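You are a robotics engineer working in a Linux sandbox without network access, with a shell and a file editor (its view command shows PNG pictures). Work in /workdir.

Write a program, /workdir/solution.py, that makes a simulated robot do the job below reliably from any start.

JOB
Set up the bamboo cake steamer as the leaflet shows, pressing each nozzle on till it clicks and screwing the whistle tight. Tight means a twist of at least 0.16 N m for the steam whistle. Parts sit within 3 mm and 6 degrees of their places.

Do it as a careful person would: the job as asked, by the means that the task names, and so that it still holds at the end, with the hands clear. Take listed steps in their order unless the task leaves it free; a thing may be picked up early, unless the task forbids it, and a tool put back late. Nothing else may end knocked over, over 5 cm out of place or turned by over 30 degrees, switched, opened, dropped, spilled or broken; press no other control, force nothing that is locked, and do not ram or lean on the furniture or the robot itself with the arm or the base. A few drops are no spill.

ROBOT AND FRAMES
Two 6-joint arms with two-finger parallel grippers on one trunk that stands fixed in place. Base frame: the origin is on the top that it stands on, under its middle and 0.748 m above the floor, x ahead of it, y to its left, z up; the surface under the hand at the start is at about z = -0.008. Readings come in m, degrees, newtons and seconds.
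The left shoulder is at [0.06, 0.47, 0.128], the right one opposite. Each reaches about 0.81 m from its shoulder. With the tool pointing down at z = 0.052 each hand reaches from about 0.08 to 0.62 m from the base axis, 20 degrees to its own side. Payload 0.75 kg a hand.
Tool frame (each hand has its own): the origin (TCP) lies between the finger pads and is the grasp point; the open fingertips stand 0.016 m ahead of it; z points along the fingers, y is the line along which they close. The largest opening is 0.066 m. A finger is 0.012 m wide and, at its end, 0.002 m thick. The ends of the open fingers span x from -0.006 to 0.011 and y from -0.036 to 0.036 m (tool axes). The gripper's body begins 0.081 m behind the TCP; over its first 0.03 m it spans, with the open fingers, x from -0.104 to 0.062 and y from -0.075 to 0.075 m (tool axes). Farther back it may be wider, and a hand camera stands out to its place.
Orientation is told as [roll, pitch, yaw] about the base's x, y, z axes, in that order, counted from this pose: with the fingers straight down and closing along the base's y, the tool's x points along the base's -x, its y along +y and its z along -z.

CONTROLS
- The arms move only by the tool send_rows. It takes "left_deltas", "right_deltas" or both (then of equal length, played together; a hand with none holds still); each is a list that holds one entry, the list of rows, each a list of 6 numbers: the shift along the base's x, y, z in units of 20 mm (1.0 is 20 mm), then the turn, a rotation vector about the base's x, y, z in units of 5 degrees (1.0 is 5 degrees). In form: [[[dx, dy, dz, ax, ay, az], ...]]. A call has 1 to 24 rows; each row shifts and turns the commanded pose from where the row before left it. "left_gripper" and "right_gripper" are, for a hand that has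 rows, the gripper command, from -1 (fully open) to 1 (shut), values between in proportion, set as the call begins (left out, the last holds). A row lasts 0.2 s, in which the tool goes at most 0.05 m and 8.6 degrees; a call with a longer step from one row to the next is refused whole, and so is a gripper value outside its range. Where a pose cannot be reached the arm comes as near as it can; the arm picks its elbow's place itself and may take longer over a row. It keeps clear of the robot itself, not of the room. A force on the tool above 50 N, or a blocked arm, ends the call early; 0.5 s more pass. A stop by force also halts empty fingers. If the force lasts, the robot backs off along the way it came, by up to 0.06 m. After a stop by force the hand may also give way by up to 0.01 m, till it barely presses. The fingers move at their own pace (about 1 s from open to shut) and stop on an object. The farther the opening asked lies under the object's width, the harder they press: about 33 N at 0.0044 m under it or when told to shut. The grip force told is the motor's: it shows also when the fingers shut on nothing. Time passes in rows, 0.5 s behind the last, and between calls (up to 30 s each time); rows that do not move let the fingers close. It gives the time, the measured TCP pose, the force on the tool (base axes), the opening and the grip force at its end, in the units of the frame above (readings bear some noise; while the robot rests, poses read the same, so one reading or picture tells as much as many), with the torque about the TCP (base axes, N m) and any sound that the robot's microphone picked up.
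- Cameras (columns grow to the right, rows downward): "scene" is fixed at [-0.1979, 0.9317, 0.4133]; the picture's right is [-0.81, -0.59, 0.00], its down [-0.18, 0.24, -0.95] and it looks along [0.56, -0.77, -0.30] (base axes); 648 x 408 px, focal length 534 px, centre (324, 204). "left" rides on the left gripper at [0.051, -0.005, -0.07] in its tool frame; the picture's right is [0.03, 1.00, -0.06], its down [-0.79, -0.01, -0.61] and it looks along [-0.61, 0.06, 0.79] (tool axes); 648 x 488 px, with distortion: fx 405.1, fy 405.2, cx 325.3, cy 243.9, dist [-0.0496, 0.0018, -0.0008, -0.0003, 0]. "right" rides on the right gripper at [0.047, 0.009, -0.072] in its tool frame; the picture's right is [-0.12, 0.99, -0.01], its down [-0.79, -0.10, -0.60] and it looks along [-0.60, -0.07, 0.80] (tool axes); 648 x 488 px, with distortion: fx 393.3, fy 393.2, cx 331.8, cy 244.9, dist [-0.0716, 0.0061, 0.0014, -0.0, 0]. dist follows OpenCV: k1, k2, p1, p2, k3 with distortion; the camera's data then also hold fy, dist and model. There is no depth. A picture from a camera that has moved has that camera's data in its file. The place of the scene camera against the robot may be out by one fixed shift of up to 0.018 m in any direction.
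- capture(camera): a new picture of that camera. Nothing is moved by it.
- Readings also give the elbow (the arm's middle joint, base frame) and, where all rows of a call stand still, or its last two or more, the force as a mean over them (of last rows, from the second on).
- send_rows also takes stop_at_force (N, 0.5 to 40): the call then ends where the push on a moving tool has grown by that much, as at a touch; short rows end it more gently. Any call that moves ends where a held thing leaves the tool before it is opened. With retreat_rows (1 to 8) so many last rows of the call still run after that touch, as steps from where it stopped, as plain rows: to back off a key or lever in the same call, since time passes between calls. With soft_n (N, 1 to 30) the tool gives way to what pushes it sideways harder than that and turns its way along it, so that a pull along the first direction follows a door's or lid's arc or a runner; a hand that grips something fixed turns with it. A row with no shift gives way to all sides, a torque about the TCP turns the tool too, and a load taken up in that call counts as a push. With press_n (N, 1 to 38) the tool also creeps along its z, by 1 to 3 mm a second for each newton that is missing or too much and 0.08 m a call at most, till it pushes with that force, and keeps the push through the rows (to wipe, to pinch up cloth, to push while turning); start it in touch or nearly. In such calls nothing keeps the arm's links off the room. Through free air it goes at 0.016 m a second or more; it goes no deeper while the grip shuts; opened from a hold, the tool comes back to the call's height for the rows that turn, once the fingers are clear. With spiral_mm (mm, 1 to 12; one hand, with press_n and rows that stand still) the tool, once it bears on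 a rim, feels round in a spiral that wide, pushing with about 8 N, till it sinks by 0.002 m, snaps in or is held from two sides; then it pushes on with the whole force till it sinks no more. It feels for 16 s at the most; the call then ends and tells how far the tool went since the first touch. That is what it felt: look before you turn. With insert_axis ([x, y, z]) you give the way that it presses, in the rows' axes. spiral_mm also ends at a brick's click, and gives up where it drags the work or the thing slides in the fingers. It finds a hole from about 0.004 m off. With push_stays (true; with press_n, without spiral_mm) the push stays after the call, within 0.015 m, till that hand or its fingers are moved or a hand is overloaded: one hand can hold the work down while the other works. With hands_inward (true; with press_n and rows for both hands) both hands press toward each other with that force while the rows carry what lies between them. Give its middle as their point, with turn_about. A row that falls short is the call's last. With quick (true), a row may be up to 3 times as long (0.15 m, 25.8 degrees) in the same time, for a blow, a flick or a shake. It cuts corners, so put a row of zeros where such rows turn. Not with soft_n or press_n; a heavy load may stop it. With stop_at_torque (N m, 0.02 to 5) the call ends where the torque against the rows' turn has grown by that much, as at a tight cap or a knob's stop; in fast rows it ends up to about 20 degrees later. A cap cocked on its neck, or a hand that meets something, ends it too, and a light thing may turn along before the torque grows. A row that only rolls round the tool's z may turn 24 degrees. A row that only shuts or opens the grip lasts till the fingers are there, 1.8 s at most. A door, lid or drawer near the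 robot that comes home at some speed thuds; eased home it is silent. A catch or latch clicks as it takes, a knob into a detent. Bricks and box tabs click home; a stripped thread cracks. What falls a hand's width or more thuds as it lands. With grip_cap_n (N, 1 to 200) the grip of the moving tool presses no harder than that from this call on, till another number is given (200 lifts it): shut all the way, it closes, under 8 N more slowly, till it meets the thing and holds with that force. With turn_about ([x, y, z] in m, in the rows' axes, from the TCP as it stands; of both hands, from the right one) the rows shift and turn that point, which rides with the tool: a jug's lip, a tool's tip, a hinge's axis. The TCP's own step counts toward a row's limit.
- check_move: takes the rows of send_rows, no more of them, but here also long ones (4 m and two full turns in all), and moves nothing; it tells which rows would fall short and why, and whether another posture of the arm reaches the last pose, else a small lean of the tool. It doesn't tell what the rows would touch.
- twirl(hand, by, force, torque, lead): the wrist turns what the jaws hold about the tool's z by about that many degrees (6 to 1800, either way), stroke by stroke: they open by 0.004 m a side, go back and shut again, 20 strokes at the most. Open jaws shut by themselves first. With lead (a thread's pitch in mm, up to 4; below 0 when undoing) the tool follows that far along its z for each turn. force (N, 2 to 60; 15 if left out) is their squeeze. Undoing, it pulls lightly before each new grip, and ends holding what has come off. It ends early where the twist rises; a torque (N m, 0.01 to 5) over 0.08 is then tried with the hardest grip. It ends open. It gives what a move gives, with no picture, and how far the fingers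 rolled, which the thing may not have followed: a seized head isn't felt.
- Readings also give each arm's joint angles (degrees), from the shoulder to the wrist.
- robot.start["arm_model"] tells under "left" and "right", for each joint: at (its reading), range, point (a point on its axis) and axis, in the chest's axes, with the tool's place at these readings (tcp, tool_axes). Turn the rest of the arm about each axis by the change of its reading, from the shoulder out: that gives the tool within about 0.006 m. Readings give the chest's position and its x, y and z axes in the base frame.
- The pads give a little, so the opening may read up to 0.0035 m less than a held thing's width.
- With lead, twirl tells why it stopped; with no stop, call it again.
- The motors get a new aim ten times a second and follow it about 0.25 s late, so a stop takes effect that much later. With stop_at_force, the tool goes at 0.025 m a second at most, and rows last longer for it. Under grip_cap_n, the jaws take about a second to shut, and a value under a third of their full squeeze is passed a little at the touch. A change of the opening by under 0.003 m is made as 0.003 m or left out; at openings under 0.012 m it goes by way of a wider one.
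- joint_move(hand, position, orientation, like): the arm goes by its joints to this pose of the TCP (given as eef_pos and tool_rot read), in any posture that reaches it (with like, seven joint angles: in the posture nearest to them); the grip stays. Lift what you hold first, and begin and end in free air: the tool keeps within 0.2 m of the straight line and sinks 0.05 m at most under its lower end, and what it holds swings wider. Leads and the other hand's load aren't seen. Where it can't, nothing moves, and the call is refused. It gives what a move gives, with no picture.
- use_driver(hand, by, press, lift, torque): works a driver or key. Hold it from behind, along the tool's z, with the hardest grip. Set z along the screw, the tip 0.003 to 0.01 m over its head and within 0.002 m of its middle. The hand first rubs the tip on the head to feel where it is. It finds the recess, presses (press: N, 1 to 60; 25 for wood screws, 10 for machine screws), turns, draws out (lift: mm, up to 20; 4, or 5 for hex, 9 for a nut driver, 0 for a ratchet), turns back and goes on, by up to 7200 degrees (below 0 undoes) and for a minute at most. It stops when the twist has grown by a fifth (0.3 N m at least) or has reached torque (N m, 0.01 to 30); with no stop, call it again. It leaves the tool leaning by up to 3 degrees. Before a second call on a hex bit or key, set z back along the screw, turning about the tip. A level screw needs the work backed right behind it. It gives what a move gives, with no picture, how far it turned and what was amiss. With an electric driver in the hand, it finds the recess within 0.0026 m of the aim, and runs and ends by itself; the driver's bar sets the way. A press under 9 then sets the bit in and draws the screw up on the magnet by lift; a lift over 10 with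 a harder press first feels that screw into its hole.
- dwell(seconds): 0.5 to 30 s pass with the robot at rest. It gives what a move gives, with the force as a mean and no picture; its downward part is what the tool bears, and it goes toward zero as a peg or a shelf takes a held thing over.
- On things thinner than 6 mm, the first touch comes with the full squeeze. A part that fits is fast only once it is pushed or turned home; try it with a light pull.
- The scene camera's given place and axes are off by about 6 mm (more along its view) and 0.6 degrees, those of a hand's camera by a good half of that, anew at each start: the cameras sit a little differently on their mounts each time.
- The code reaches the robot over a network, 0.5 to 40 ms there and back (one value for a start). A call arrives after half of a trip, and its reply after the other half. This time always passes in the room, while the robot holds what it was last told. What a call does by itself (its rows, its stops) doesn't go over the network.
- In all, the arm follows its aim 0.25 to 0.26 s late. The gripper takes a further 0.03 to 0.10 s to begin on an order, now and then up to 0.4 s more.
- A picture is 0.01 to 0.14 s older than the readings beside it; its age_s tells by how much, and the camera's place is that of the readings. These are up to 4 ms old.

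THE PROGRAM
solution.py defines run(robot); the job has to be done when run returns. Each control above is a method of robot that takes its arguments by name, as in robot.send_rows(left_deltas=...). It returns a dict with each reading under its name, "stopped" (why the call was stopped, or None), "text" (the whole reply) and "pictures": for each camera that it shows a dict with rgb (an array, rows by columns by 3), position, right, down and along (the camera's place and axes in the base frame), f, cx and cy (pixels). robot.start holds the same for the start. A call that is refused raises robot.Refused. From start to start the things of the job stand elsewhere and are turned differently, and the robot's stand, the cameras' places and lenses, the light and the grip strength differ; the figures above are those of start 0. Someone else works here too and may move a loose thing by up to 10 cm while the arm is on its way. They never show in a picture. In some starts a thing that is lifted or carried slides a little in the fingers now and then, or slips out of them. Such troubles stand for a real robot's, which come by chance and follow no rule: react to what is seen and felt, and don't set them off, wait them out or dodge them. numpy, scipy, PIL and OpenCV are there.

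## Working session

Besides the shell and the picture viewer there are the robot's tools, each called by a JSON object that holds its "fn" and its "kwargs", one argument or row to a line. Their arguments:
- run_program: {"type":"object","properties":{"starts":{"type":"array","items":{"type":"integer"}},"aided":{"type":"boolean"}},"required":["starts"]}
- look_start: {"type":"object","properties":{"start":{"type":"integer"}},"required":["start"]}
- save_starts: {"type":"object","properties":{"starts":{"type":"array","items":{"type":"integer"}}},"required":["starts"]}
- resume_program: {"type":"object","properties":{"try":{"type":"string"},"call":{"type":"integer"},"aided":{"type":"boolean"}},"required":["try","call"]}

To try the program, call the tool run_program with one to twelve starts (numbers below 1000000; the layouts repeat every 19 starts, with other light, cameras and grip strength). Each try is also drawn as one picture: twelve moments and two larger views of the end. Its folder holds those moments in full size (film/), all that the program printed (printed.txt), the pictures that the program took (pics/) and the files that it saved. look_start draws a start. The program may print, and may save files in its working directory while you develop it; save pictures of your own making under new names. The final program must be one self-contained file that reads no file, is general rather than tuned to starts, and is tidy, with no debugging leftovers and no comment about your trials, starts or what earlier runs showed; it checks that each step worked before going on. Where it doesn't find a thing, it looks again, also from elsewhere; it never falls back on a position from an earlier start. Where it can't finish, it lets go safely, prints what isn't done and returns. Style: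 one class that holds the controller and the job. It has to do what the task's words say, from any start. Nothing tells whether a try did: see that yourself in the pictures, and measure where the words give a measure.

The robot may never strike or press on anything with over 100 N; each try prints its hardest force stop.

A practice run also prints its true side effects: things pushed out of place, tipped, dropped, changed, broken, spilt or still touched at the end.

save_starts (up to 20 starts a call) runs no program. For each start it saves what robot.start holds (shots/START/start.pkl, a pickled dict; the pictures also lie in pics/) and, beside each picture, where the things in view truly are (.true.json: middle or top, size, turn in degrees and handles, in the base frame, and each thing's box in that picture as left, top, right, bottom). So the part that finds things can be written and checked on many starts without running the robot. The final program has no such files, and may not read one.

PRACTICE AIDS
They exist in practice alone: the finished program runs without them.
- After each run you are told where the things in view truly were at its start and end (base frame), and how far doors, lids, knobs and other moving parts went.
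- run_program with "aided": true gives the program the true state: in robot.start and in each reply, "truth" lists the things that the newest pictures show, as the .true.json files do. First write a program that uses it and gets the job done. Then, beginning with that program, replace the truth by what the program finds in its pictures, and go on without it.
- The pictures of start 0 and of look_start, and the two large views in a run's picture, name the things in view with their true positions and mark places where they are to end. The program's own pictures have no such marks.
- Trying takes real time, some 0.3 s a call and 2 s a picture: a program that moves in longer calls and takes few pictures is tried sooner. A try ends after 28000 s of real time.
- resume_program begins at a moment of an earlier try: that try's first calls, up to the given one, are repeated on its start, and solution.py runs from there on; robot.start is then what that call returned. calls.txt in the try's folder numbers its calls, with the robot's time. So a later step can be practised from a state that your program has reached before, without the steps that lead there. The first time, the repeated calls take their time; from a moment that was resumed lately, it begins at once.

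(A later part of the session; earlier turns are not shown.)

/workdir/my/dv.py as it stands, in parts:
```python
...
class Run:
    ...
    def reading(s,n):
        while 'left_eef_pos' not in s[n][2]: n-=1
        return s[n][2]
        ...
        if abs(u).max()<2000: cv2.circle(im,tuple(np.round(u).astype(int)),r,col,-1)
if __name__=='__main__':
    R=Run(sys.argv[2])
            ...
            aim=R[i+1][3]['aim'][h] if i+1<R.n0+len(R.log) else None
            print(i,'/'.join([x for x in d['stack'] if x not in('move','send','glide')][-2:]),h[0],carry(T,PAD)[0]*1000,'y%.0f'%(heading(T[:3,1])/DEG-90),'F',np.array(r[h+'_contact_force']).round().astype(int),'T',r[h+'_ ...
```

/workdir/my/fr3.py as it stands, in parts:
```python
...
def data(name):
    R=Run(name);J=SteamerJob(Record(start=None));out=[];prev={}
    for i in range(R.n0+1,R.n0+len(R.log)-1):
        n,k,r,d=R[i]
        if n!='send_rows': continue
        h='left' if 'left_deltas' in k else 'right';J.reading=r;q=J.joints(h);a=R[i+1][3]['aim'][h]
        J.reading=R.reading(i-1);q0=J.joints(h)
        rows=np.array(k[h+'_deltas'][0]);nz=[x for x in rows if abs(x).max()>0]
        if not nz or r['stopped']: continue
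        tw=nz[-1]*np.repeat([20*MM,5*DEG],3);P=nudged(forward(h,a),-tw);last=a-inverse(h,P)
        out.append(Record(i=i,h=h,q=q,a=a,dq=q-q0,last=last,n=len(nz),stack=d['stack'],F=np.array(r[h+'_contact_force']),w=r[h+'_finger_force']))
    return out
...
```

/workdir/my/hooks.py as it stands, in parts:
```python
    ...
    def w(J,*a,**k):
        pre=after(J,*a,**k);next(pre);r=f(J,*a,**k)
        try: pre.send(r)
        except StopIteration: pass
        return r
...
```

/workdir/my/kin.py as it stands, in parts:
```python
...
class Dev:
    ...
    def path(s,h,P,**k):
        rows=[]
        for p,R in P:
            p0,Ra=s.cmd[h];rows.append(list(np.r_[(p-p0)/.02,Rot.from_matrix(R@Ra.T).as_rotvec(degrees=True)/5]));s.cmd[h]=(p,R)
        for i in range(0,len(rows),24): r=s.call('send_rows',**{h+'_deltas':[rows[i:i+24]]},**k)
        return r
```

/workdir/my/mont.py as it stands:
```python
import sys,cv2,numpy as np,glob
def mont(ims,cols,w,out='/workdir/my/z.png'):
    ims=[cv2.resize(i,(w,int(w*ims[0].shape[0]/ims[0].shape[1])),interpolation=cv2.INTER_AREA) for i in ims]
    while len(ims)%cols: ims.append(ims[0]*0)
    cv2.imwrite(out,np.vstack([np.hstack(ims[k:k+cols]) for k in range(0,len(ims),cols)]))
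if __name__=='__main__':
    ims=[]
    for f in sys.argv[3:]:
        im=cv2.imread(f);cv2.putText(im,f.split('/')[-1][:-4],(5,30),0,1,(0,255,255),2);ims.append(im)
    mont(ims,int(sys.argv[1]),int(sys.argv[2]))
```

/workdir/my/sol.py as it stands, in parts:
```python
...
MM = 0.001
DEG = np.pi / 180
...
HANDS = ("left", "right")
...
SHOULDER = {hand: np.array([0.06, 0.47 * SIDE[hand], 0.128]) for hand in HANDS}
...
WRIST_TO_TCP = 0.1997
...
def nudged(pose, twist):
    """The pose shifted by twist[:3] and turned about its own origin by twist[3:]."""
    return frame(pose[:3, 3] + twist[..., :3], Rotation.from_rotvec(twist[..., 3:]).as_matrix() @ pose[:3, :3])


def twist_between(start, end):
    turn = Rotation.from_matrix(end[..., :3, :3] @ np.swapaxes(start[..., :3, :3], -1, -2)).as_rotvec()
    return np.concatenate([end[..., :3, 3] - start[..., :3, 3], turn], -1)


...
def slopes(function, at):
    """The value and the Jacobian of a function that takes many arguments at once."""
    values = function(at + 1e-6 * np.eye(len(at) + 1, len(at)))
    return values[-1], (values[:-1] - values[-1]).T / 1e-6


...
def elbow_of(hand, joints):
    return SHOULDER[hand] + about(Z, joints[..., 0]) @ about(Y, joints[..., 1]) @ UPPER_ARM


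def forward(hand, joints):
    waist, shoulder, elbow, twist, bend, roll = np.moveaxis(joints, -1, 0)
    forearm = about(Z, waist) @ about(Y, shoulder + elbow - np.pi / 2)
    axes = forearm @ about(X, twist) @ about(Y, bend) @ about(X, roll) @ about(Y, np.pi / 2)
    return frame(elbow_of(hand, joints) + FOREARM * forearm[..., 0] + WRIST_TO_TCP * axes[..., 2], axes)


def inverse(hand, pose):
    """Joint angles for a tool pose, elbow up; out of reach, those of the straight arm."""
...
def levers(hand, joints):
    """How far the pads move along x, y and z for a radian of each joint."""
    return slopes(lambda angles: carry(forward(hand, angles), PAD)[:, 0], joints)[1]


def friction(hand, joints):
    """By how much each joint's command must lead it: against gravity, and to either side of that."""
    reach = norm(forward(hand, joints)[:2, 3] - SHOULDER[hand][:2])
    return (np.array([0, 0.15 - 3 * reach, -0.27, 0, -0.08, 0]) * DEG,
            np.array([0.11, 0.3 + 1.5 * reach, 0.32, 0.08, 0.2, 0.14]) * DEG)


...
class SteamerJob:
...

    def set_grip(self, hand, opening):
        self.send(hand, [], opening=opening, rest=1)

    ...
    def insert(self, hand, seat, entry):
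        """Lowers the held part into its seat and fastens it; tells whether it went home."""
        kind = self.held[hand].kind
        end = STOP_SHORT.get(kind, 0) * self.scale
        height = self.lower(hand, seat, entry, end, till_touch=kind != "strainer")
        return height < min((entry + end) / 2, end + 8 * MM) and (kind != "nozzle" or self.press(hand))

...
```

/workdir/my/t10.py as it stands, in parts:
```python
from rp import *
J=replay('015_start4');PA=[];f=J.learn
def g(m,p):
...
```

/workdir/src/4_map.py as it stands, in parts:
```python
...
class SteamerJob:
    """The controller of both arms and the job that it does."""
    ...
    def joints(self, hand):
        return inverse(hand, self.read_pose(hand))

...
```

View /workdir/my/z.png

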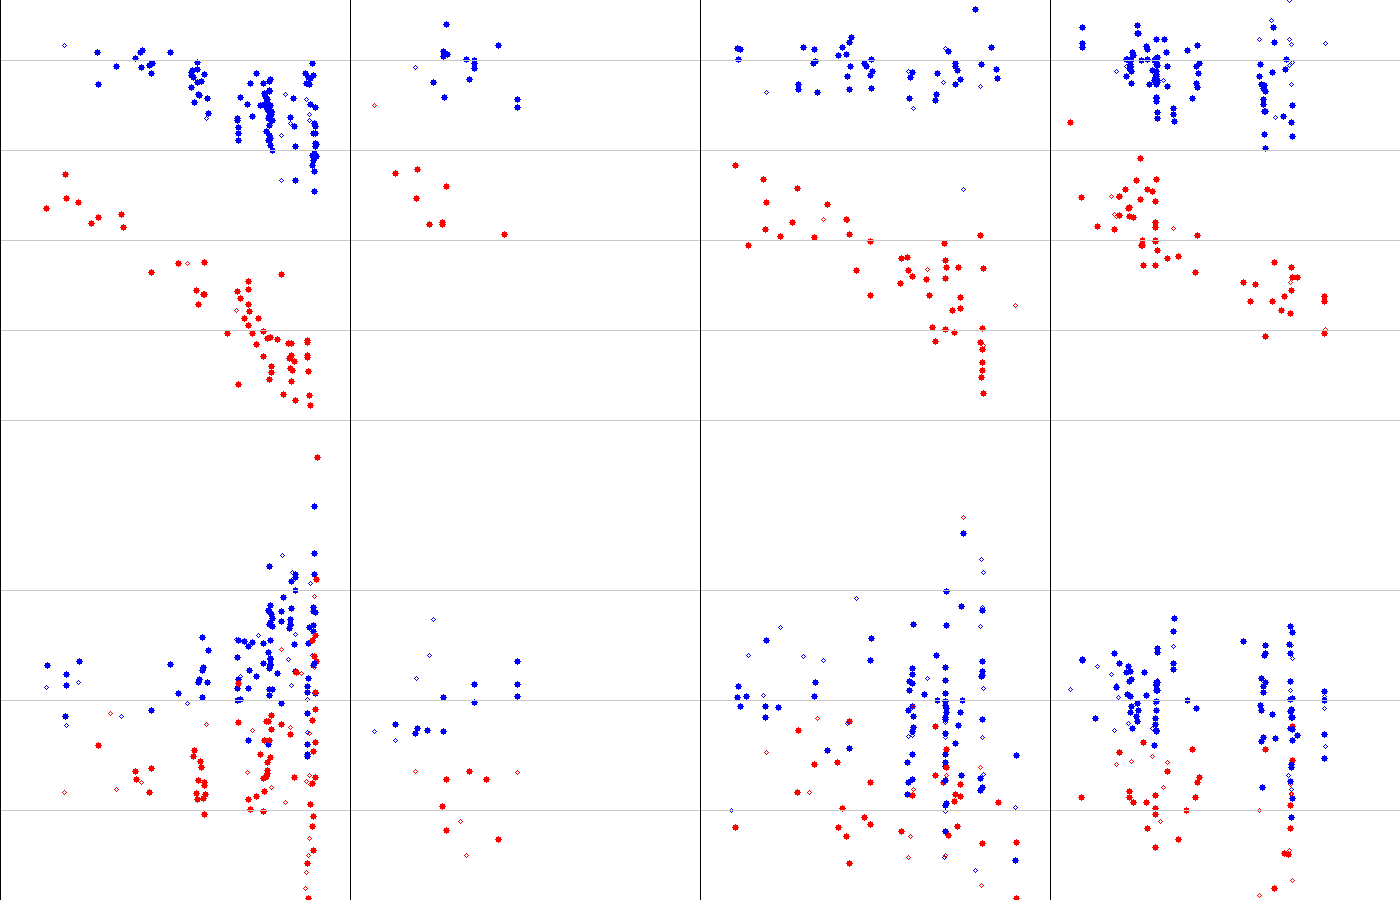

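```bash
cd /workdir && cat > my/fr4.py <<'E'
import sys;sys.path.insert(0,'my')
from dv import *
np.set_printoptions(precision=2)
def jac(h,q): 
    P=forward(h,q);return slopes(lambda a:twist_between(P,forward(h,a)),q)[1]
def grav(q):
    # horizontal levers of elbow, wrist, tcp
    P=forward('left',q);r=np.array([np.cos(q[0]),np.sin(q[0]),0]);e=(elbow_of('left',q)-SHOULDER['left'])@r;w=(P[:3,3]-WRIST_TO_TCP*P[:3,2]-SHOULDER['left'])@r;t=(P[:3,3]-SHOULDER['left'])@r
    return [e,w-e,t-w]
def data(name,h):
    R=Run(name);J=SteamerJob(Record(start=None));out=[]
    for i in range(R.n0+1,R.n0+len(R.log)-1):
        n,k,r,d=R[i]
        if n!='send_rows' or h+'_deltas' not in k: continue
        J.reading=r;q=J.joints(h);a=R[i+1][3]['aim'][h]
        tau=-jac(h,q).T@np.r_[r[h+'_contact_force'],r[h+'_torque']]
        out.append(Record(i=i,q=q,a=a,tau=tau,g=grav(q),stack=d['stack']))
    return out
if __name__=='__main__':
  for name in('019_start4','019_start8'):
    for h in HANDS:
        D=data(name,h);L=np.array([d.a-d.q for d in D])/DEG;T=np.array([d.tau for d in D]);G=np.array([d.g for d in D]);w=np.array([np.sin(d.q[2]-.2) for d in D])
        res=[]
        for j in range(6):
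            A=np.c_[T[:,j],G,np.ones(len(D))];c=np.linalg.lstsq(A*w[:,None],L[:,j]*w,rcond=None)[0];res.append(L[:,j]-A@c)
            if j in(0,1,2,4): print(name,h,j,'K %.0f'%(1/c[0]/DEG),c[1:],'rms %.2f'%res[-1].std(),'ac %.2f'%np.corrcoef(res[-1][1:],res[-1][:-1])[0,1])
        if name=='019_start4' and h=='left':
            for d,r,l in zip(D,np.array(res).T,L):
                if 83<d.i<104: print(d.i,l[[1,2,4]],d.tau[[1,2,4]],r[[1,2,4]],jac(h,d.q)@r*DEG/np.repeat([MM,DEG],3))
E
python my/fr4.py
```

```text
019_start4 left 0 K -1105 [-1.31  2.54  2.04 -0.46] rms 1.08 ac -0.01
019_start4 left 1 K 219 [ -0.45 -16.69  -1.64   3.56] rms 1.07 ac 0.25
019_start4 left 2 K 623 [-1.67 16.14  5.55 -4.26] rms 2.10 ac 0.03
019_start4 left 4 K 634 [ 0.78 -7.12 -4.9   1.66] rms 1.45 ac 0.02
84 [-2.56 -0.85  0.35] [-1.65 -1.37 -0.25] [-1.17 -0.66  0.65] [ 2.34 -2.26 12.21 -0.87 -0.76  0.52]
85 [-1.34  0.46 -0.43] [-1.59 -2.27 -1.59] [0.68 0.31 0.18] [ 1.73  2.95 -9.01  1.26  0.47  1.62]
86 [-3.95  1.32 -0.99] [0.2  1.83 1.81] [-2.38  0.77 -0.69] [ 2.75  2.05 19.97 -1.47 -1.63  1.78]
88 [-3.71  0.93 -0.7 ] [0.18 1.62 1.54] [-2.14  0.37 -0.35] [ 1.96  1.19 19.78 -1.6  -1.1   2.21]
89 [-3.42  0.81 -0.68] [0.63 2.05 1.7 ] [-1.96  0.22 -0.35] [ 2.16  0.47 18.77 -1.54 -1.13  2.28]
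90 [-0.84  0.71 -0.6 ] [ 1.27  0.29 -0.37] [ 0.45  0.31 -0.1 ] [ 0.31  1.5  -6.32  0.47  0.72  2.03]
91 [-2.39 -0.03  0.02] [1.84 2.67 1.54] [-1.25 -0.67  0.37] [ 2.27 -0.62 16.36 -1.11 -0.84  1.96]
92 [-0.28 -0.22 -0.3 ] [ 0.86 -1.85 -2.13] [ 1.11 -0.44  0.37] [ 2.01  1.81 -9.2   1.27  0.33  1.9 ]
93 [-0.06  0.29 -0.8 ] [ 8.42  3.81 -0.72] [-0.65 -0.45 -0.26] [ 0.7  -3.11  9.57 -1.42 -0.1   2.12]
94 [-1.26 -0.39 -1.07] [ 3.14 -0.77 -2.45] [-0.47 -0.71 -0.37] [ 3.9  -2.16  8.97 -0.88 -1.09  2.01]
95 [-1.22 -0.5  -0.49] [-0.71 -1.46 -1.12] [ 0.59 -0.77  0.1 ] [ 2.22 -1.08 -1.61  0.12  0.    1.96]
96 [-3.02  0.33  0.2 ] [0.29 1.94 1.76] [-1.49 -0.31  0.55] [ 0.25  2.52 15.5  -0.54 -0.96  2.44]
98 [-1.78  1.79 -1.15] [-0.45 -1.16 -1.11] [-0.15  1.69 -0.7 ] [ 0.45  2.68 -7.61  0.66  0.63  0.87]
100 [-2.92  0.26 -0.22] [0.92 1.93 1.68] [-1.56 -0.17 -0.  ] [ 2.52  0.23 16.78 -1.18 -1.16  1.08]
101 [-0.37 -1.04  0.55] [ 0.01 -0.3  -0.45] [ 1.14 -1.08  0.84] [ 0.21  1.08 -5.96  0.61  0.69  0.07]
102 [-1.9  -1.09  0.61] [2.18 2.24 1.64] [-0.95 -1.36  0.69] [-1.04 -3.2  16.69 -1.62 -0.52 -0.16]
103 [-2.24  0.14 -0.52] [3.08 2.3  1.01] [-1.5  -0.16 -0.36] [-0.49 -3.78 16.12 -1.51 -1.35 -0.14]
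019_start4 right 0 K -256 [ 6.52  0.41 -8.18 -1.67] rms 6.44 ac -0.08
019_start4 right 1 K 142 [  5.28 -11.25 -16.52   0.78] rms 5.92 ac -0.09
019_start4 right 2 K 514 [-1.55 -1.84  4.74  0.77] rms 2.03 ac -0.07
019_start4 right 4 K -66 [-3.09  2.92 -0.85 -0.01] rms 2.99 ac -0.08
019_start8 left 0 K 261 [-0.33 -1.14  0.19  0.41] rms 0.15 ac 0.36
019_start8 left 1 K 212 [  1.41 -24.21  -3.09   5.61] rms 1.03 ac 0.34
019_start8 left 2 K 273 [ 0.14 -5.7  -4.59  1.21] rms 0.65 ac 0.41
019_start8 left 4 K -15861 [-0.95  5.31 -0.15 -1.39] rms 0.47 ac 0.43
019_start8 right 0 K 251 [ 0.47  0.8  -1.65 -0.44] rms 0.22 ac 0.44
019_start8 right 1 K 220 [ -1.1  -14.51  -1.69   2.91] rms 0.86 ac 0.28
019_start8 right 2 K 204 [ 0.2  -3.21 -1.67  0.48] rms 0.48 ac 0.35
019_start8 right 4 K 2322 [-0.8   2.17 -1.36 -0.52] rms 0.41 ac 0.42
```

```bash
cd /workdir && cat > my/fr5.py <<'E'
import sys;sys.path.insert(0,'my')
from dv import *
np.set_printoptions(precision=2)
def data(name,h):
    R=Run(name);J=SteamerJob(Record(start=None));out=[]
    for i in range(R.n0+1,R.n0+len(R.log)-1):
        n,k,r,d=R[i]
        if n!='send_rows' or h+'_deltas' not in k or r['stopped']: continue
        J.reading=r;q=J.joints(h);a=R[i+1][3]['aim'][h];a0=d['aim'][h];J.reading=R.reading(i-1);q0=J.joints(h)
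        rows=np.array(k[h+'_deltas'][0])*np.repeat([20*MM,5*DEG],3);P=forward(h,a0);path=[]
        for x in rows: P=nudged(P,x);path.append(inverse(h,P))
        if abs(path[-1]-a).max()>1e-3: continue
        free=not any(x in d['stack'] for x in('bear','press','set_grip')) and r[h+'_contact_force'][2]<4.5 and not('tighten' in d['stack'] and r[h+'_finger_force']>5)
        out.append(Record(i=i,h=h,q=q,q0=q0,a=a,a0=a0,path=np.array(path),free=free,stack=d['stack'],L=levers(h,q),fr=[friction(h,p) for p in path],reach=norm(forward(h,q)[:2,3]-SHOULDER[h][:2])))
    return out
if __name__=='__main__':
    S={(n,h):data(n,h) for n in('019_start4','019_start8','015_start4','015_start8','013_start4','013_start8','014_start8') for h in HANDS}
    pickle.dump(S,open('my/fr5.pkl','wb'));print({k:len(v) for k,v in S.items()})
E
python my/fr5.py; cat > my/fr6.py <<'E'
import sys;sys.path.insert(0,'my')
from dv import *
np.set_printoptions(precision=2)
S=pickle.load(open('my/fr5.pkl','rb'))
D=S['019_start4','left']
for d in D:
    if 170<d.i<262 and d.free:
        sag,band=d.fr[-1];s=np.zeros(6);q=d.q0.copy()
        for p,(sg,b) in zip(d.path,d.fr):
            n=np.clip(q,p-sg-b,p-sg+b);s=np.where(abs(n-q)>1e-6,np.sign(n-q),s);q=n
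        res=(d.a-d.q-sag-s*band)
        print(d.i,d.stack[-4:-2][0][:6],len(d.path),'el %.0f'%(d.q[2]/DEG),'dq',((d.q-d.q0)/DEG)[[0,1,2,4]].round(1),'res',(res/DEG)[[0,1,2,4]],(d.L@res*1000).round(1))
E
python my/fr6.py
```

```text
Traceback (most recent call last):
  File "/workdir/my/fr5.py", line 17, in <module>
    S={(n,h):data(n,h) for n in('019_start4','019_start8','015_start4','015_start8','013_start4','013_start8','014_start8') for h in HANDS}
             ~~~~^^^^^
  File "/workdir/my/fr5.py", line 12, in data
    if abs(path[-1]-a).max()>1e-3: continue
           ~~~~~~~~^~
TypeError: unsupported operand type(s) for -: 'float' and 'NoneType'
Traceback (most recent call last):
  File "/workdir/my/fr6.py", line 4, in <module>
    S=pickle.load(open('my/fr5.pkl','rb'))
                  ~~~~^^^^^^^^^^^^^^^^^^^
FileNotFoundError: [Errno 2] No such file or directory: 'my/fr5.pkl'
```

```bash
cd /workdir && sed -i 's/        if abs(path\[-1\]-a)/        if a is None or abs(path[-1]-a)/' my/fr5.py && sed -i "s/        rows=np.array(k/        if a0 is None: continue\n        rows=np.array(k/" my/fr5.py && python my/fr5.py; python my/fr6.py
```

```text
{('019_start4', 'left'): 346, ('019_start4', 'right'): 42, ('019_start8', 'left'): 243, ('019_start8', 'right'): 334, ('015_start4', 'left'): 46, ('015_start4', 'right'): 15, ('015_start8', 'left'): 15, ('015_start8', 'right'): 52, ('013_start4', 'left'): 226, ('013_start4', 'right'): 225, ('013_start8', 'left'): 226, ('013_start8', 'right'): 225, ('014_start8', 'left'): 79, ('014_start8', 'right'): 43}
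172 pick 10 el 51 dq [ -7.6  13.  -21.3  18.9] res [-0.03 -0.42  0.39 -0.19] [0.1 0.6 1.9]
174 pick 3 el 56 dq [-0.3  1.7  4.7 -6.7] res [-0.09 -0.09 -0.04  0.32] [-0.8  0.6  1.2]
175 pick 2 el 60 dq [ 0.6  0.3  3.8 -3.9] res [ 0.04 -0.05 -0.05  0.18] [1.  0.5 1. ]
176 settle 1 el 60 dq [ 0.2  0.5  0.4 -0.7] res [ 0.1  -0.35  0.54 -0.19] [1.  1.7 0.7]
178 pick 3 el 56 dq [ 0.  -1.2 -4.1  5.8] res [ 0.01 -1.12  0.74 -0.24] [-0.3  1.   6.5]
181 bring 3 el 40 dq [ 0.1 -0.9  5.6 -4.1] res [ 0.07 -0.51  0.15  0.03] [-0.3  0.4  4.7]
183 lower 1 el 44 dq [ 0.  -1.2  4.  -3.3] res [ 0.15 -0.19 -0.35  0.35] [0.3 0.2 4.1]
184 lower 1 el 45 dq [ 0.1 -0.1  0.9 -0.9] res [ 0.06  0.28 -0.17  0.22] [ 0.5  0.6 -2.3]
187 fit 2 el 44 dq [-0.  -0.2 -2.1  2.3] res [ 0.09  0.6  -1.22  0.92] [ 1.  -0.2  0.3]
188 bring 2 el 38 dq [ 0.   0.8 -6.7  6.4] res [ 0.02  0.22 -0.98  0.71] [-0.4 -0.6  3.3]
189 bring 3 el 42 dq [-0.   0.4  4.3 -3.8] res [ 0.04  0.5  -0.57  0.52] [ 0.3  0.2 -2.4]
191 lower 1 el 45 dq [ 0.  -0.5  2.8 -2.3] res [ 0.1  -0.35 -0.05 -0.09] [ 0.5 -0.3  4.5]
192 lower 1 el 46 dq [ 0.  -0.4  1.4 -1.6] res [ 0.12 -0.16 -0.46  0.42] [0.7 0.2 4.3]
193 lower 1 el 47 dq [ 0.1  0.1  0.8 -1.1] res [ 0.05  0.27  0.46 -0.2 ] [ 0.3  1.3 -5.8]
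196 fit 2 el 46 dq [ 0.  -0.3 -2.   2.4] res [ 0.07  0.13 -0.9   0.7 ] [ 0.2 -0.6  3.7]
197 bring 2 el 38 dq [ 0.   0.5 -7.5  7.1] res [ 0.    0.33 -1.13  0.57] [-0.  -1.4  3.1]
198 bring 3 el 42 dq [-0.   0.8  4.  -3.8] res [-0.04 -0.13 -0.54  0.48] [-1.2 -0.9  4.5]
200 lower 1 el 45 dq [ 0.  -0.2  2.7 -2.6] res [-0.06 -0.47  0.02  0.08] [-1.  -0.4  5. ]
201 lower 1 el 46 dq [-0.  -0.5  1.  -0.8] res [-0.07 -0.33  0.02 -0.05] [-0.8 -0.7  3.5]
202 lower 1 el 48 dq [-0.1 -0.2  1.6 -1.9] res [-0.04 -0.27  0.08  0.01] [-0.8 -0.3  2.5]
211 withdr 8 el 36 dq [  0.5  -0.7 -12.5  13.3] res [-0.   -0.46  0.83 -0.54] [-0.7  0.1  0.4]
213 pick 19 el 128 dq [-30.8 -45.4  91.8 -33.2] res [-0.16 -0.04 -0.2   0.55] [ 0.9 -0.   1.7]
215 pick 3 el 127 dq [ 6.   5.6 -1.2 -6.1] res [-0.02  0.12 -0.06 -0.01] [ 1.4 -0.6  0.3]
216 pick 2 el 127 dq [ 1.7  3.6  0.1 -3.5] res [ 0.09  0.2  -0.37 -0.14] [ 2.2 -2.7  1.1]
217 settle 1 el 127 dq [ 0.7  1.2 -0.1 -1.3] res [ 0.    0.22 -0.1   0.02] [ 1.8 -0.7 -0.1]
220 withdr 7 el 128 dq [ -8.2 -10.3   0.9  10.9] res [-0.31 -0.19  0.1   0.47] [-0.9  1.2  0.8]
221 pick 7 el 109 dq [ 21.1   6.8 -18.4  16.5] res [-0.04  0.02 -0.16  0.33] [-0.4  0.1  0.6]
223 pick 3 el 109 dq [ 1.5  6.4 -0.2 -5.9] res [ 0.02 -0.01 -0.21  0.08] [ 0.9 -0.7  1. ]
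224 pick 2 el 111 dq [ 0.1  2.3  1.6 -3.9] res [-0.14  0.09 -0.15 -0.  ] [ 0.1 -0.8 -0. ]
225 settle 1 el 111 dq [ 0.   0.8  0.4 -1.6] res [-0.1   0.09 -0.19  0.32] [-0.5 -0.2  0.1]
227 pick 3 el 108 dq [-0.1 -3.7 -2.8  7. ] res [ 0.14 -0.46 -0.03 -0.02] [ 0.8 -0.5  3.3]
228 bring 7 el 46 dq [ -6.3  36.7 -62.6  25.7] res [ 0.01 -0.22 -0.2   0.14] [-0.2 -0.6  3.3]
229 bring 2 el 47 dq [-0.   0.8  1.6 -2.5] res [-0.06 -0.6   0.61 -0.34] [-0.4  0.4  2.7]
231 lower 1 el 49 dq [-0.   0.2  2.  -2.4] res [-0.04  0.35  0.69 -0.31] [-1.5  1.9 -7.1]
232 lower 1 el 50 dq [ 0.   0.1  0.7 -0.9] res [-0.05  0.34  0.62 -0.22] [-1.4  2.1 -6.7]
233 lower 1 el 51 dq [-0.  -0.   0.9 -0.9] res [-0.07  0.65  0.05  0.16] [-1.2  1.5 -6.8]
234 lower 1 el 51 dq [-0.   0.  -0.  -0.1] res [-0.08  1.07 -0.27  0.07] [-1.1  0.5 -9.1]
235 lower 1 el 51 dq [ 0.   0.  -0.  -0.1] res [-0.09  0.3  -0.21 -0.01] [-0.6 -0.7 -1.8]
239 withdr 6 el 51 dq [-0.7 -7.   0.4  6.7] res [ 0.03 -0.65  0.46  0.03] [-0.6  1.3  3.9]
241 pick 6 el 97 dq [ -7.  -22.7  46.9 -46.9] res [ 0.04 -0.31  0.5  -0.33] [0.1 1.5 0.2]
243 pick 3 el 91 dq [ 2.3  6.9 -6.  -1.7] res [ 0.01  0.22 -0.29 -0.1 ] [ 0.7 -1.5 -0.1]
244 pick 2 el 89 dq [ 0.6  4.  -2.5 -1.5] res [ 0.03 -0.1   0.22 -0.29] [1.  0.4 0.3]
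245 settle 1 el 89 dq [ 0.2  0.9 -0.1 -1. ] res [ 0.01 -0.07 -0.    0.09] [0.7 0.3 0.7]
248 withdr 7 el 97 dq [ -3.  -12.    9.1   3.7] res [-0.15 -0.1   0.34 -0.12] [-0.4  1.  -0.6]
249 pick 6 el 81 dq [  9.1   6.5 -16.5  19.5] res [ 0.03 -0.14 -0.07  0.08] [ 0.3 -0.1  1.7]
251 pick 5 el 63 dq [  0.6  14.3 -18.4   4.1] res [ 0.13  0.05 -0.35  0.13] [ 1.6 -0.5  1.5]
252 pick 2 el 61 dq [ 0.1  3.  -1.4 -1.5] res [ 0.05 -0.19  0.26 -0.45] [ 1.  -0.2  0.8]
253 settle 1 el 61 dq [ 0.1  0.5 -0.  -1.3] res [-0.11  0.02  0.28 -0.06] [-1.   0.9 -2. ]
254 settle 1 el 61 dq [-0.1  0.2  0.2  0.2] res [-0.09 -0.04 -0.06 -0.05] [-0.4 -0.7  0.8]
256 pick 3 el 57 dq [ 0.1 -1.7 -3.9  6.1] res [-0.   -0.57  0.28 -0.22] [-0.7 -0.5  4.6]
257 bring 12 el 38 dq [-25.8  10.  -19.5   9.2] res [-0.02 -0.57  0.4  -0.18] [-0.3  0.2  3.9]
258 bring 2 el 41 dq [-0.   0.2  2.9 -3. ] res [-0.03 -1.39  0.35 -0.36] [-0.8 -1.6 13.5]
260 lower 1 el 42 dq [-0.   0.1  1.4 -2. ] res [-0.02 -0.79  0.57 -0.44] [-0.9 -0.4  5.7]
261 lower 1 el 43 dq [-0.1  0.4  0.6 -0.8] res [ 0.09  0.64  0.79 -0.58] [  0.5   1.9 -11.2]
```

```bash
cd /workdir && grep -E 'PLAN|SETBACK' runs/019_start4/dev.txt | tail -22 | cut -c1-100; python my/dv.py o 019_start8 3 430 578 598 506 525 547 566
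```

```text
[240] PLAN nozzle [275 -53   0] 0 st 2 l tilt 30
[248] SETBACK the fingers missed the nozzle
[248] PLAN nozzle [275 -54   1] 0 st 1 l tilt 15 via [  30 -159] 0
[266] PLAN nozzle [  28 -161    1] 0 st 1 l tilt 15 via [270 -54] 0
[284] PLAN nozzle [272 -56   0] 0 st 1 l tilt 15 via [  30 -159] 0
[292] SETBACK the fingers missed the nozzle
[292] PLAN nozzle [271 -56   0] 0 st 1 l tilt 15 via [  30 -159] 0
[310] PLAN nozzle [  25 -158    0] 0 st 1 l tilt 15 via [270 -54] 0
[329] PLAN nozzle [273 -51   0] 0 st 1 l tilt 20 via [  30 -159] 0
[347] PLAN nozzle [  29 -163    1] 0 st 1 l tilt 15 via [270 -54] 0
[366] PLAN nozzle [270 -56   0] 0 st 1 l tilt 15 via [  30 -159] 0
[386] PLAN nozzle [  29 -163    0] 0 st 1 l tilt 15 via [270 -54] 0
[404] SETBACK the nozzle can't be brought to its place
[404] PLAN nozzle [270 -55  -1] 0 st 1 l tilt 20 via [  30 -159] 0
[425] PLAN nozzle [  29 -160    0] 0 st 1 l tilt 15 via [270 -54] 0
[433] SETBACK the fingers missed the nozzle
[433] PLAN nozzle [  29 -161    0] 0 st 1 l tilt 15 via [270 -54] 0
[451] PLAN nozzle [271 -57   0] 0 st 1 l tilt 10 via [ 105 -129] 0
[471] PLAN nozzle [ 100 -130    1] 0 st 1 l tilt 50
[473] SETBACK the nozzle isn't where it was
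[479] PLAN nozzle [  99 -129    0] 0 st 1 r tilt 5
[488] SETBACK the fingers missed the nozzle
```

View /workdir/my/z.png

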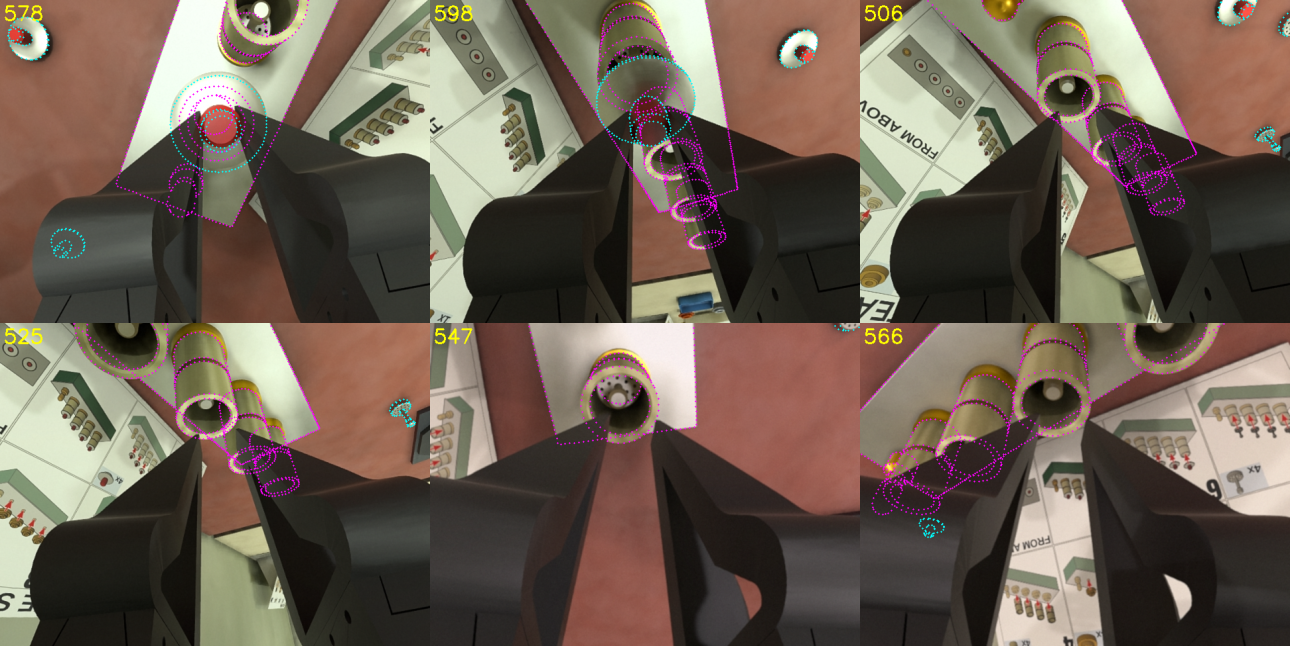

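```bash
cd /workdir && python my/dv.py t 019_start4 176 210 | cut -c1-110;  python my/dv.py t 019_start8 172 213 | cut -c1-110; grep -E 'lower' runs/019_start8/dev.txt | cut -c1-18 | tr '\n' ' '
```

```text
176 pick/settle l [244.2 -11.8  12.2] y-135 F [ 0 -1  1] T 0.03 w44.1 0  
177 pick/set_grip l [245.  -11.4  11.9] y-135 F [ 0 -2  6] T 0.05 w27.2 33  
178 supply/pick l [245.5 -12.1  45.4] y-135 F [ 1  0 -3] T 0.0 w27.2 33  
179 bring/travel l [355.8 -55.6 115.3] y44 F [-4  6 -3] T 0.05 w27.2 33  
180 bring/travel l [405.9 -61.1 132.3] y-257 F [-5  6 -3] T 0.0 w27.2 33  
181 fit/bring l [405.2 -59.3 111.3] y-257 F [ 6 -9  0] T 0.0 w27.2 33  
182 capture
183 insert/lower l [404.2 -58.8 103. ] y-257 F [ 7 -8  0] T 0.01 w27.2 32  
184 insert/lower l [404.3 -59.2  99.9] y-257 F [ 1  0 -1] T -0.04 w27.2 32  
185 insert/lower l [404.5 -59.3  92. ] y-257 F [0 2 9] T -0.06 w27.2 33  
186 lower/bear l [405.4 -60.7  96.4] y-257 F [-4  6 -2] T 0.03 w27.2 33  
187 supply/fit l [404.8 -60.2 109.5] y-257 F [-2  4 -4] T 0.04 w27.2 33  
188 bring/travel l [404.5 -58.2 135.8] y-257 F [-6  7 -2] T 0.04 w27.2 32  
189 fit/bring l [404.  -58.8 108.6] y-257 F [ 2 -2  0] T -0.04 w27.2 33  
190 capture
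191 insert/lower l [404.  -57.8  98.9] y-257 F [ 5 -7  0] T -0.01 w27.2 32  
192 insert/lower l [404.  -58.9  96.6] y-257 F [ 5 -8 -1] T -0.03 w27.2 32  
193 insert/lower l [404.5 -59.6  91.9] y-257 F [ 1 -1  1] T -0.01 w27.2 33  
194 insert/lower l [404.5 -59.7  91.8] y-257 F [ 1 -1 10] T -0.11 w27.2 32  
195 lower/bear l [404.5 -59.6  91.9] y-257 F [ 2 -1  7] T -0.03 w27.2 33  
196 supply/fit l [404.7 -58.3 105.4] y-257 F [-2  1 -2] T -0.01 w27.2 33  
197 bring/travel l [404.5 -56.7 139.7] y-257 F [-6  7 -4] T 0.01 w27.2 32  
198 fit/bring l [405.  -57.7 109.8] y-257 F [ 1 -1  1] T 0.01 w27.2 33  
199 capture
200 insert/lower l [404.1 -58.6  98.5] y-257 F [ 6 -7  0] T -0.04 w27.2 32  
201 insert/lower l [403.8 -58.1  97.9] y-257 F [ 6 -7  0] T -0.01 w27.2 32  
202 insert/lower l [404.1 -59.1  91.5] y-257 F [ 2 -1  2] T 0.01 w27.2 32  
203 insert/lower l [403.5 -59.8  88.6] y-257 F [ 2 -2 13] T -0.06 w27.2 33  
204 lower/bear l [403.5 -59.5  88.8] y-257 F [-6  7 -2] T 0.03 w27.2 32  
205 press/bear l [403.4 -59.7  88.3] y-257 F [ 2 -3 14] T -0.04 w27.2 33  
206 press/bear l [403.4 -59.7  88.2] y-257 F [ 2 -4 15] T -0.03 w27.2 33  
207 press/bear l [403.1 -59.6  87.3] y-257 F [ 1 -4 16] T 0.01 w27.2 33  
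208 press/bear l [403.2 -59.5  83. ] y-257 F [  7 -14  27] T 0.0 w27.2 33  {'heard': 'snap'}
209 press/bear l [403.4 -59.   83.4] y-257 F [ 1 -2 11] T 0.08 w27.2 32  
210 withdraw/set_grip l [399.3 -59.5  82.9] y-257 F [-3  0 10] T 0.01 w43.8 0  
172 tighten/set_grip r [ 399.3 -137.9   80. ] y-194 F [3 4 0] T -0.05 w27.6 33  
173 persist/tighten r [ 399.2 -138.    80. ] y-199 F [3 3 0] T 0.29 w27.6 33  
174 persist/tighten r [ 398.8 -137.7   80.1] y-203 F [ 2 -2  0] T 0.42 w27.3 33  
175 withdraw/set_grip r [ 396.7 -136.6   80. ] y-204 F [ 0  0 -1] T 0.02 w55.3 0  
176 tighten/withdraw r [ 412.9 -144.2  147.3] y-204 F [-4 -4 -1] T 0.0 w55.3 0  
177 capture
178 pick/travel r [ 505.9 -245.1   67.7] y89 F [1 0 2] T 0.04 w50.3 0  
179 capture
180 supply/pick r [ 505.3 -217.4   37.7] y89 F [-4 -2  0] T 0.03 w47.3 0  
181 supply/pick r [ 507.  -212.3   17.4] y89 F [1 0 2] T 0.02 w47.3 0  
182 pick/settle r [ 507.6 -210.7    9.5] y89 F [1 0 3] T 0.02 w47.3 0  
183 pick/set_grip r [ 507.1 -210.1    9.5] y89 F [-2 -1  3] T 0.0 w29.4 33  
184 supply/pick r [ 503.8 -211.2   44. ] y89 F [-1  0 -3] T 0.0 w29.4 33  
185 bring/travel r [396.2 -72.9 138.2] y-29 F [1 1 1] T -0.06 w29.4 33  
186 fit/bring r [397.6 -73.9 120.9] y-29 F [1 2 2] T -0.01 w29.4 32  
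187 capture
188 insert/lower r [398.7 -73.9 106. ] y-29 F [0 1 2] T -0.03 w29.4 32  
189 insert/lower r [399.5 -74.6 100.2] y-29 F [1 0 1] T 0.02 w29.4 33  
190 insert/lower r [397.8 -74.2  99.4] y-29 F [ 1  0 -2] T 0.04 w29.4 33  
191 insert/lower r [398.1 -73.5  95.8] y-29 F [1 3 8] T -0.02 w29.4 33  
192 lower/bear r [398.1 -73.4  96. ] y-29 F [-2 -3 -1] T 0.04 w29.4 32  
193 supply/fit r [398.2 -71.8 108.5] y-29 F [-2 -2 -3] T -0.02 w29.4 33  
194 bring/travel r [396.3 -72.4 133.2] y-29 F [ 0  0 -4] T 0.04 w29.4 32  
195 fit/bring r [399.6 -72.6 120.1] y-29 F [4 6 1] T 0.0 w29.4 32  
196 capture
197 insert/lower r [397.4 -72.8 107. ] y-30 F [3 3 1] T -0.04 w29.4 33  
198 insert/lower r [398.3 -71.7 100. ] y-29 F [1 0 2] T -0.01 w29.4 33  
199 insert/lower r [396.7 -73.7  99.2] y-29 F [ 1  2 -1] T -0.06 w29.4 32  
200 insert/lower r [398.5 -74.4  98.9] y-29 F [ 1  2 -1] T -0.05 w29.4 33  
201 insert/lower r [398.9 -73.6  96.5] y-29 F [0 4 8] T 0.0 w29.4 33  
202 lower/bear r [398.9 -73.6  96.5] y-29 F [-2  0  3] T 0.02 w29.4 33  
203 supply/fit r [398.9 -75.1 107.6] y-30 F [ 1  0 -3] T 0.04 w29.4 33  
204 bring/travel r [398.2 -73.9 134.6] y-29 F [ 0  1 -2] T 0.0 w29.4 33  
205 fit/bring r [398.  -72.5 122.6] y-29 F [3 5 1] T -0.02 w29.4 33  
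206 capture
207 insert/lower r [398.3 -74.  108.5] y-29 F [1 1 2] T -0.04 w29.4 33  
208 insert/lower r [398.7 -73.5 101.5] y-29 F [0 0 1] T -0.02 w29.4 33  
209 insert/lower r [399.  -72.8  97. ] y-29 F [-2  0  5] T -0.05 w29.4 33  
210 insert/lower r [398.2 -73.5  96.1] y-29 F [-2  2 15] T -0.02 w29.4 32  
211 lower/bear r [398.2 -73.6  95.6] y-29 F [-2  1  4] T 0.05 w29.4 33  
212 supply/fit r [398.6 -75.5 107.2] y-30 F [ 0  0 -3] T 0.03 w29.4 33  
213 bring/travel r [267.8 -40.6  45.2] y45 F [1 0 1] T -0.06 w29.4 33  
[73]  lower 0.4 F  [90]  lower 0.8 F  [108]  lower 3.3 F [192]  lower 10.1  [202]  lower 10.9  [211]  lower 10.6  [220]  lower 0.4 F [238]  lower 9.2 F [261]  lower 10.3  [270]  lower 6.7 F [292]  lower 9.9 F [302]  lower 10.2  [312]  lower 6.8 F [335]  lower 10.4  [345]  lower 9.8 F [356]  lower 9.4 F [383]  lower 0.2 F [404]  lower 0.1 F [425]  lower 0.6 F [446]  lower 0.1 F [466]  lower 0.3 F [484]  lower -0.2  [503]  lower 18.8  [522]  lower 19.1  [544]  lower 16.8  [563]  lower 17.6  [585]  lower 0.4 F [607]  lower -0.5  [628]  lower 0.2 F [649]  lower -0.1  [670]  lower 0.2 F [691]  lower 0.0 F 
```

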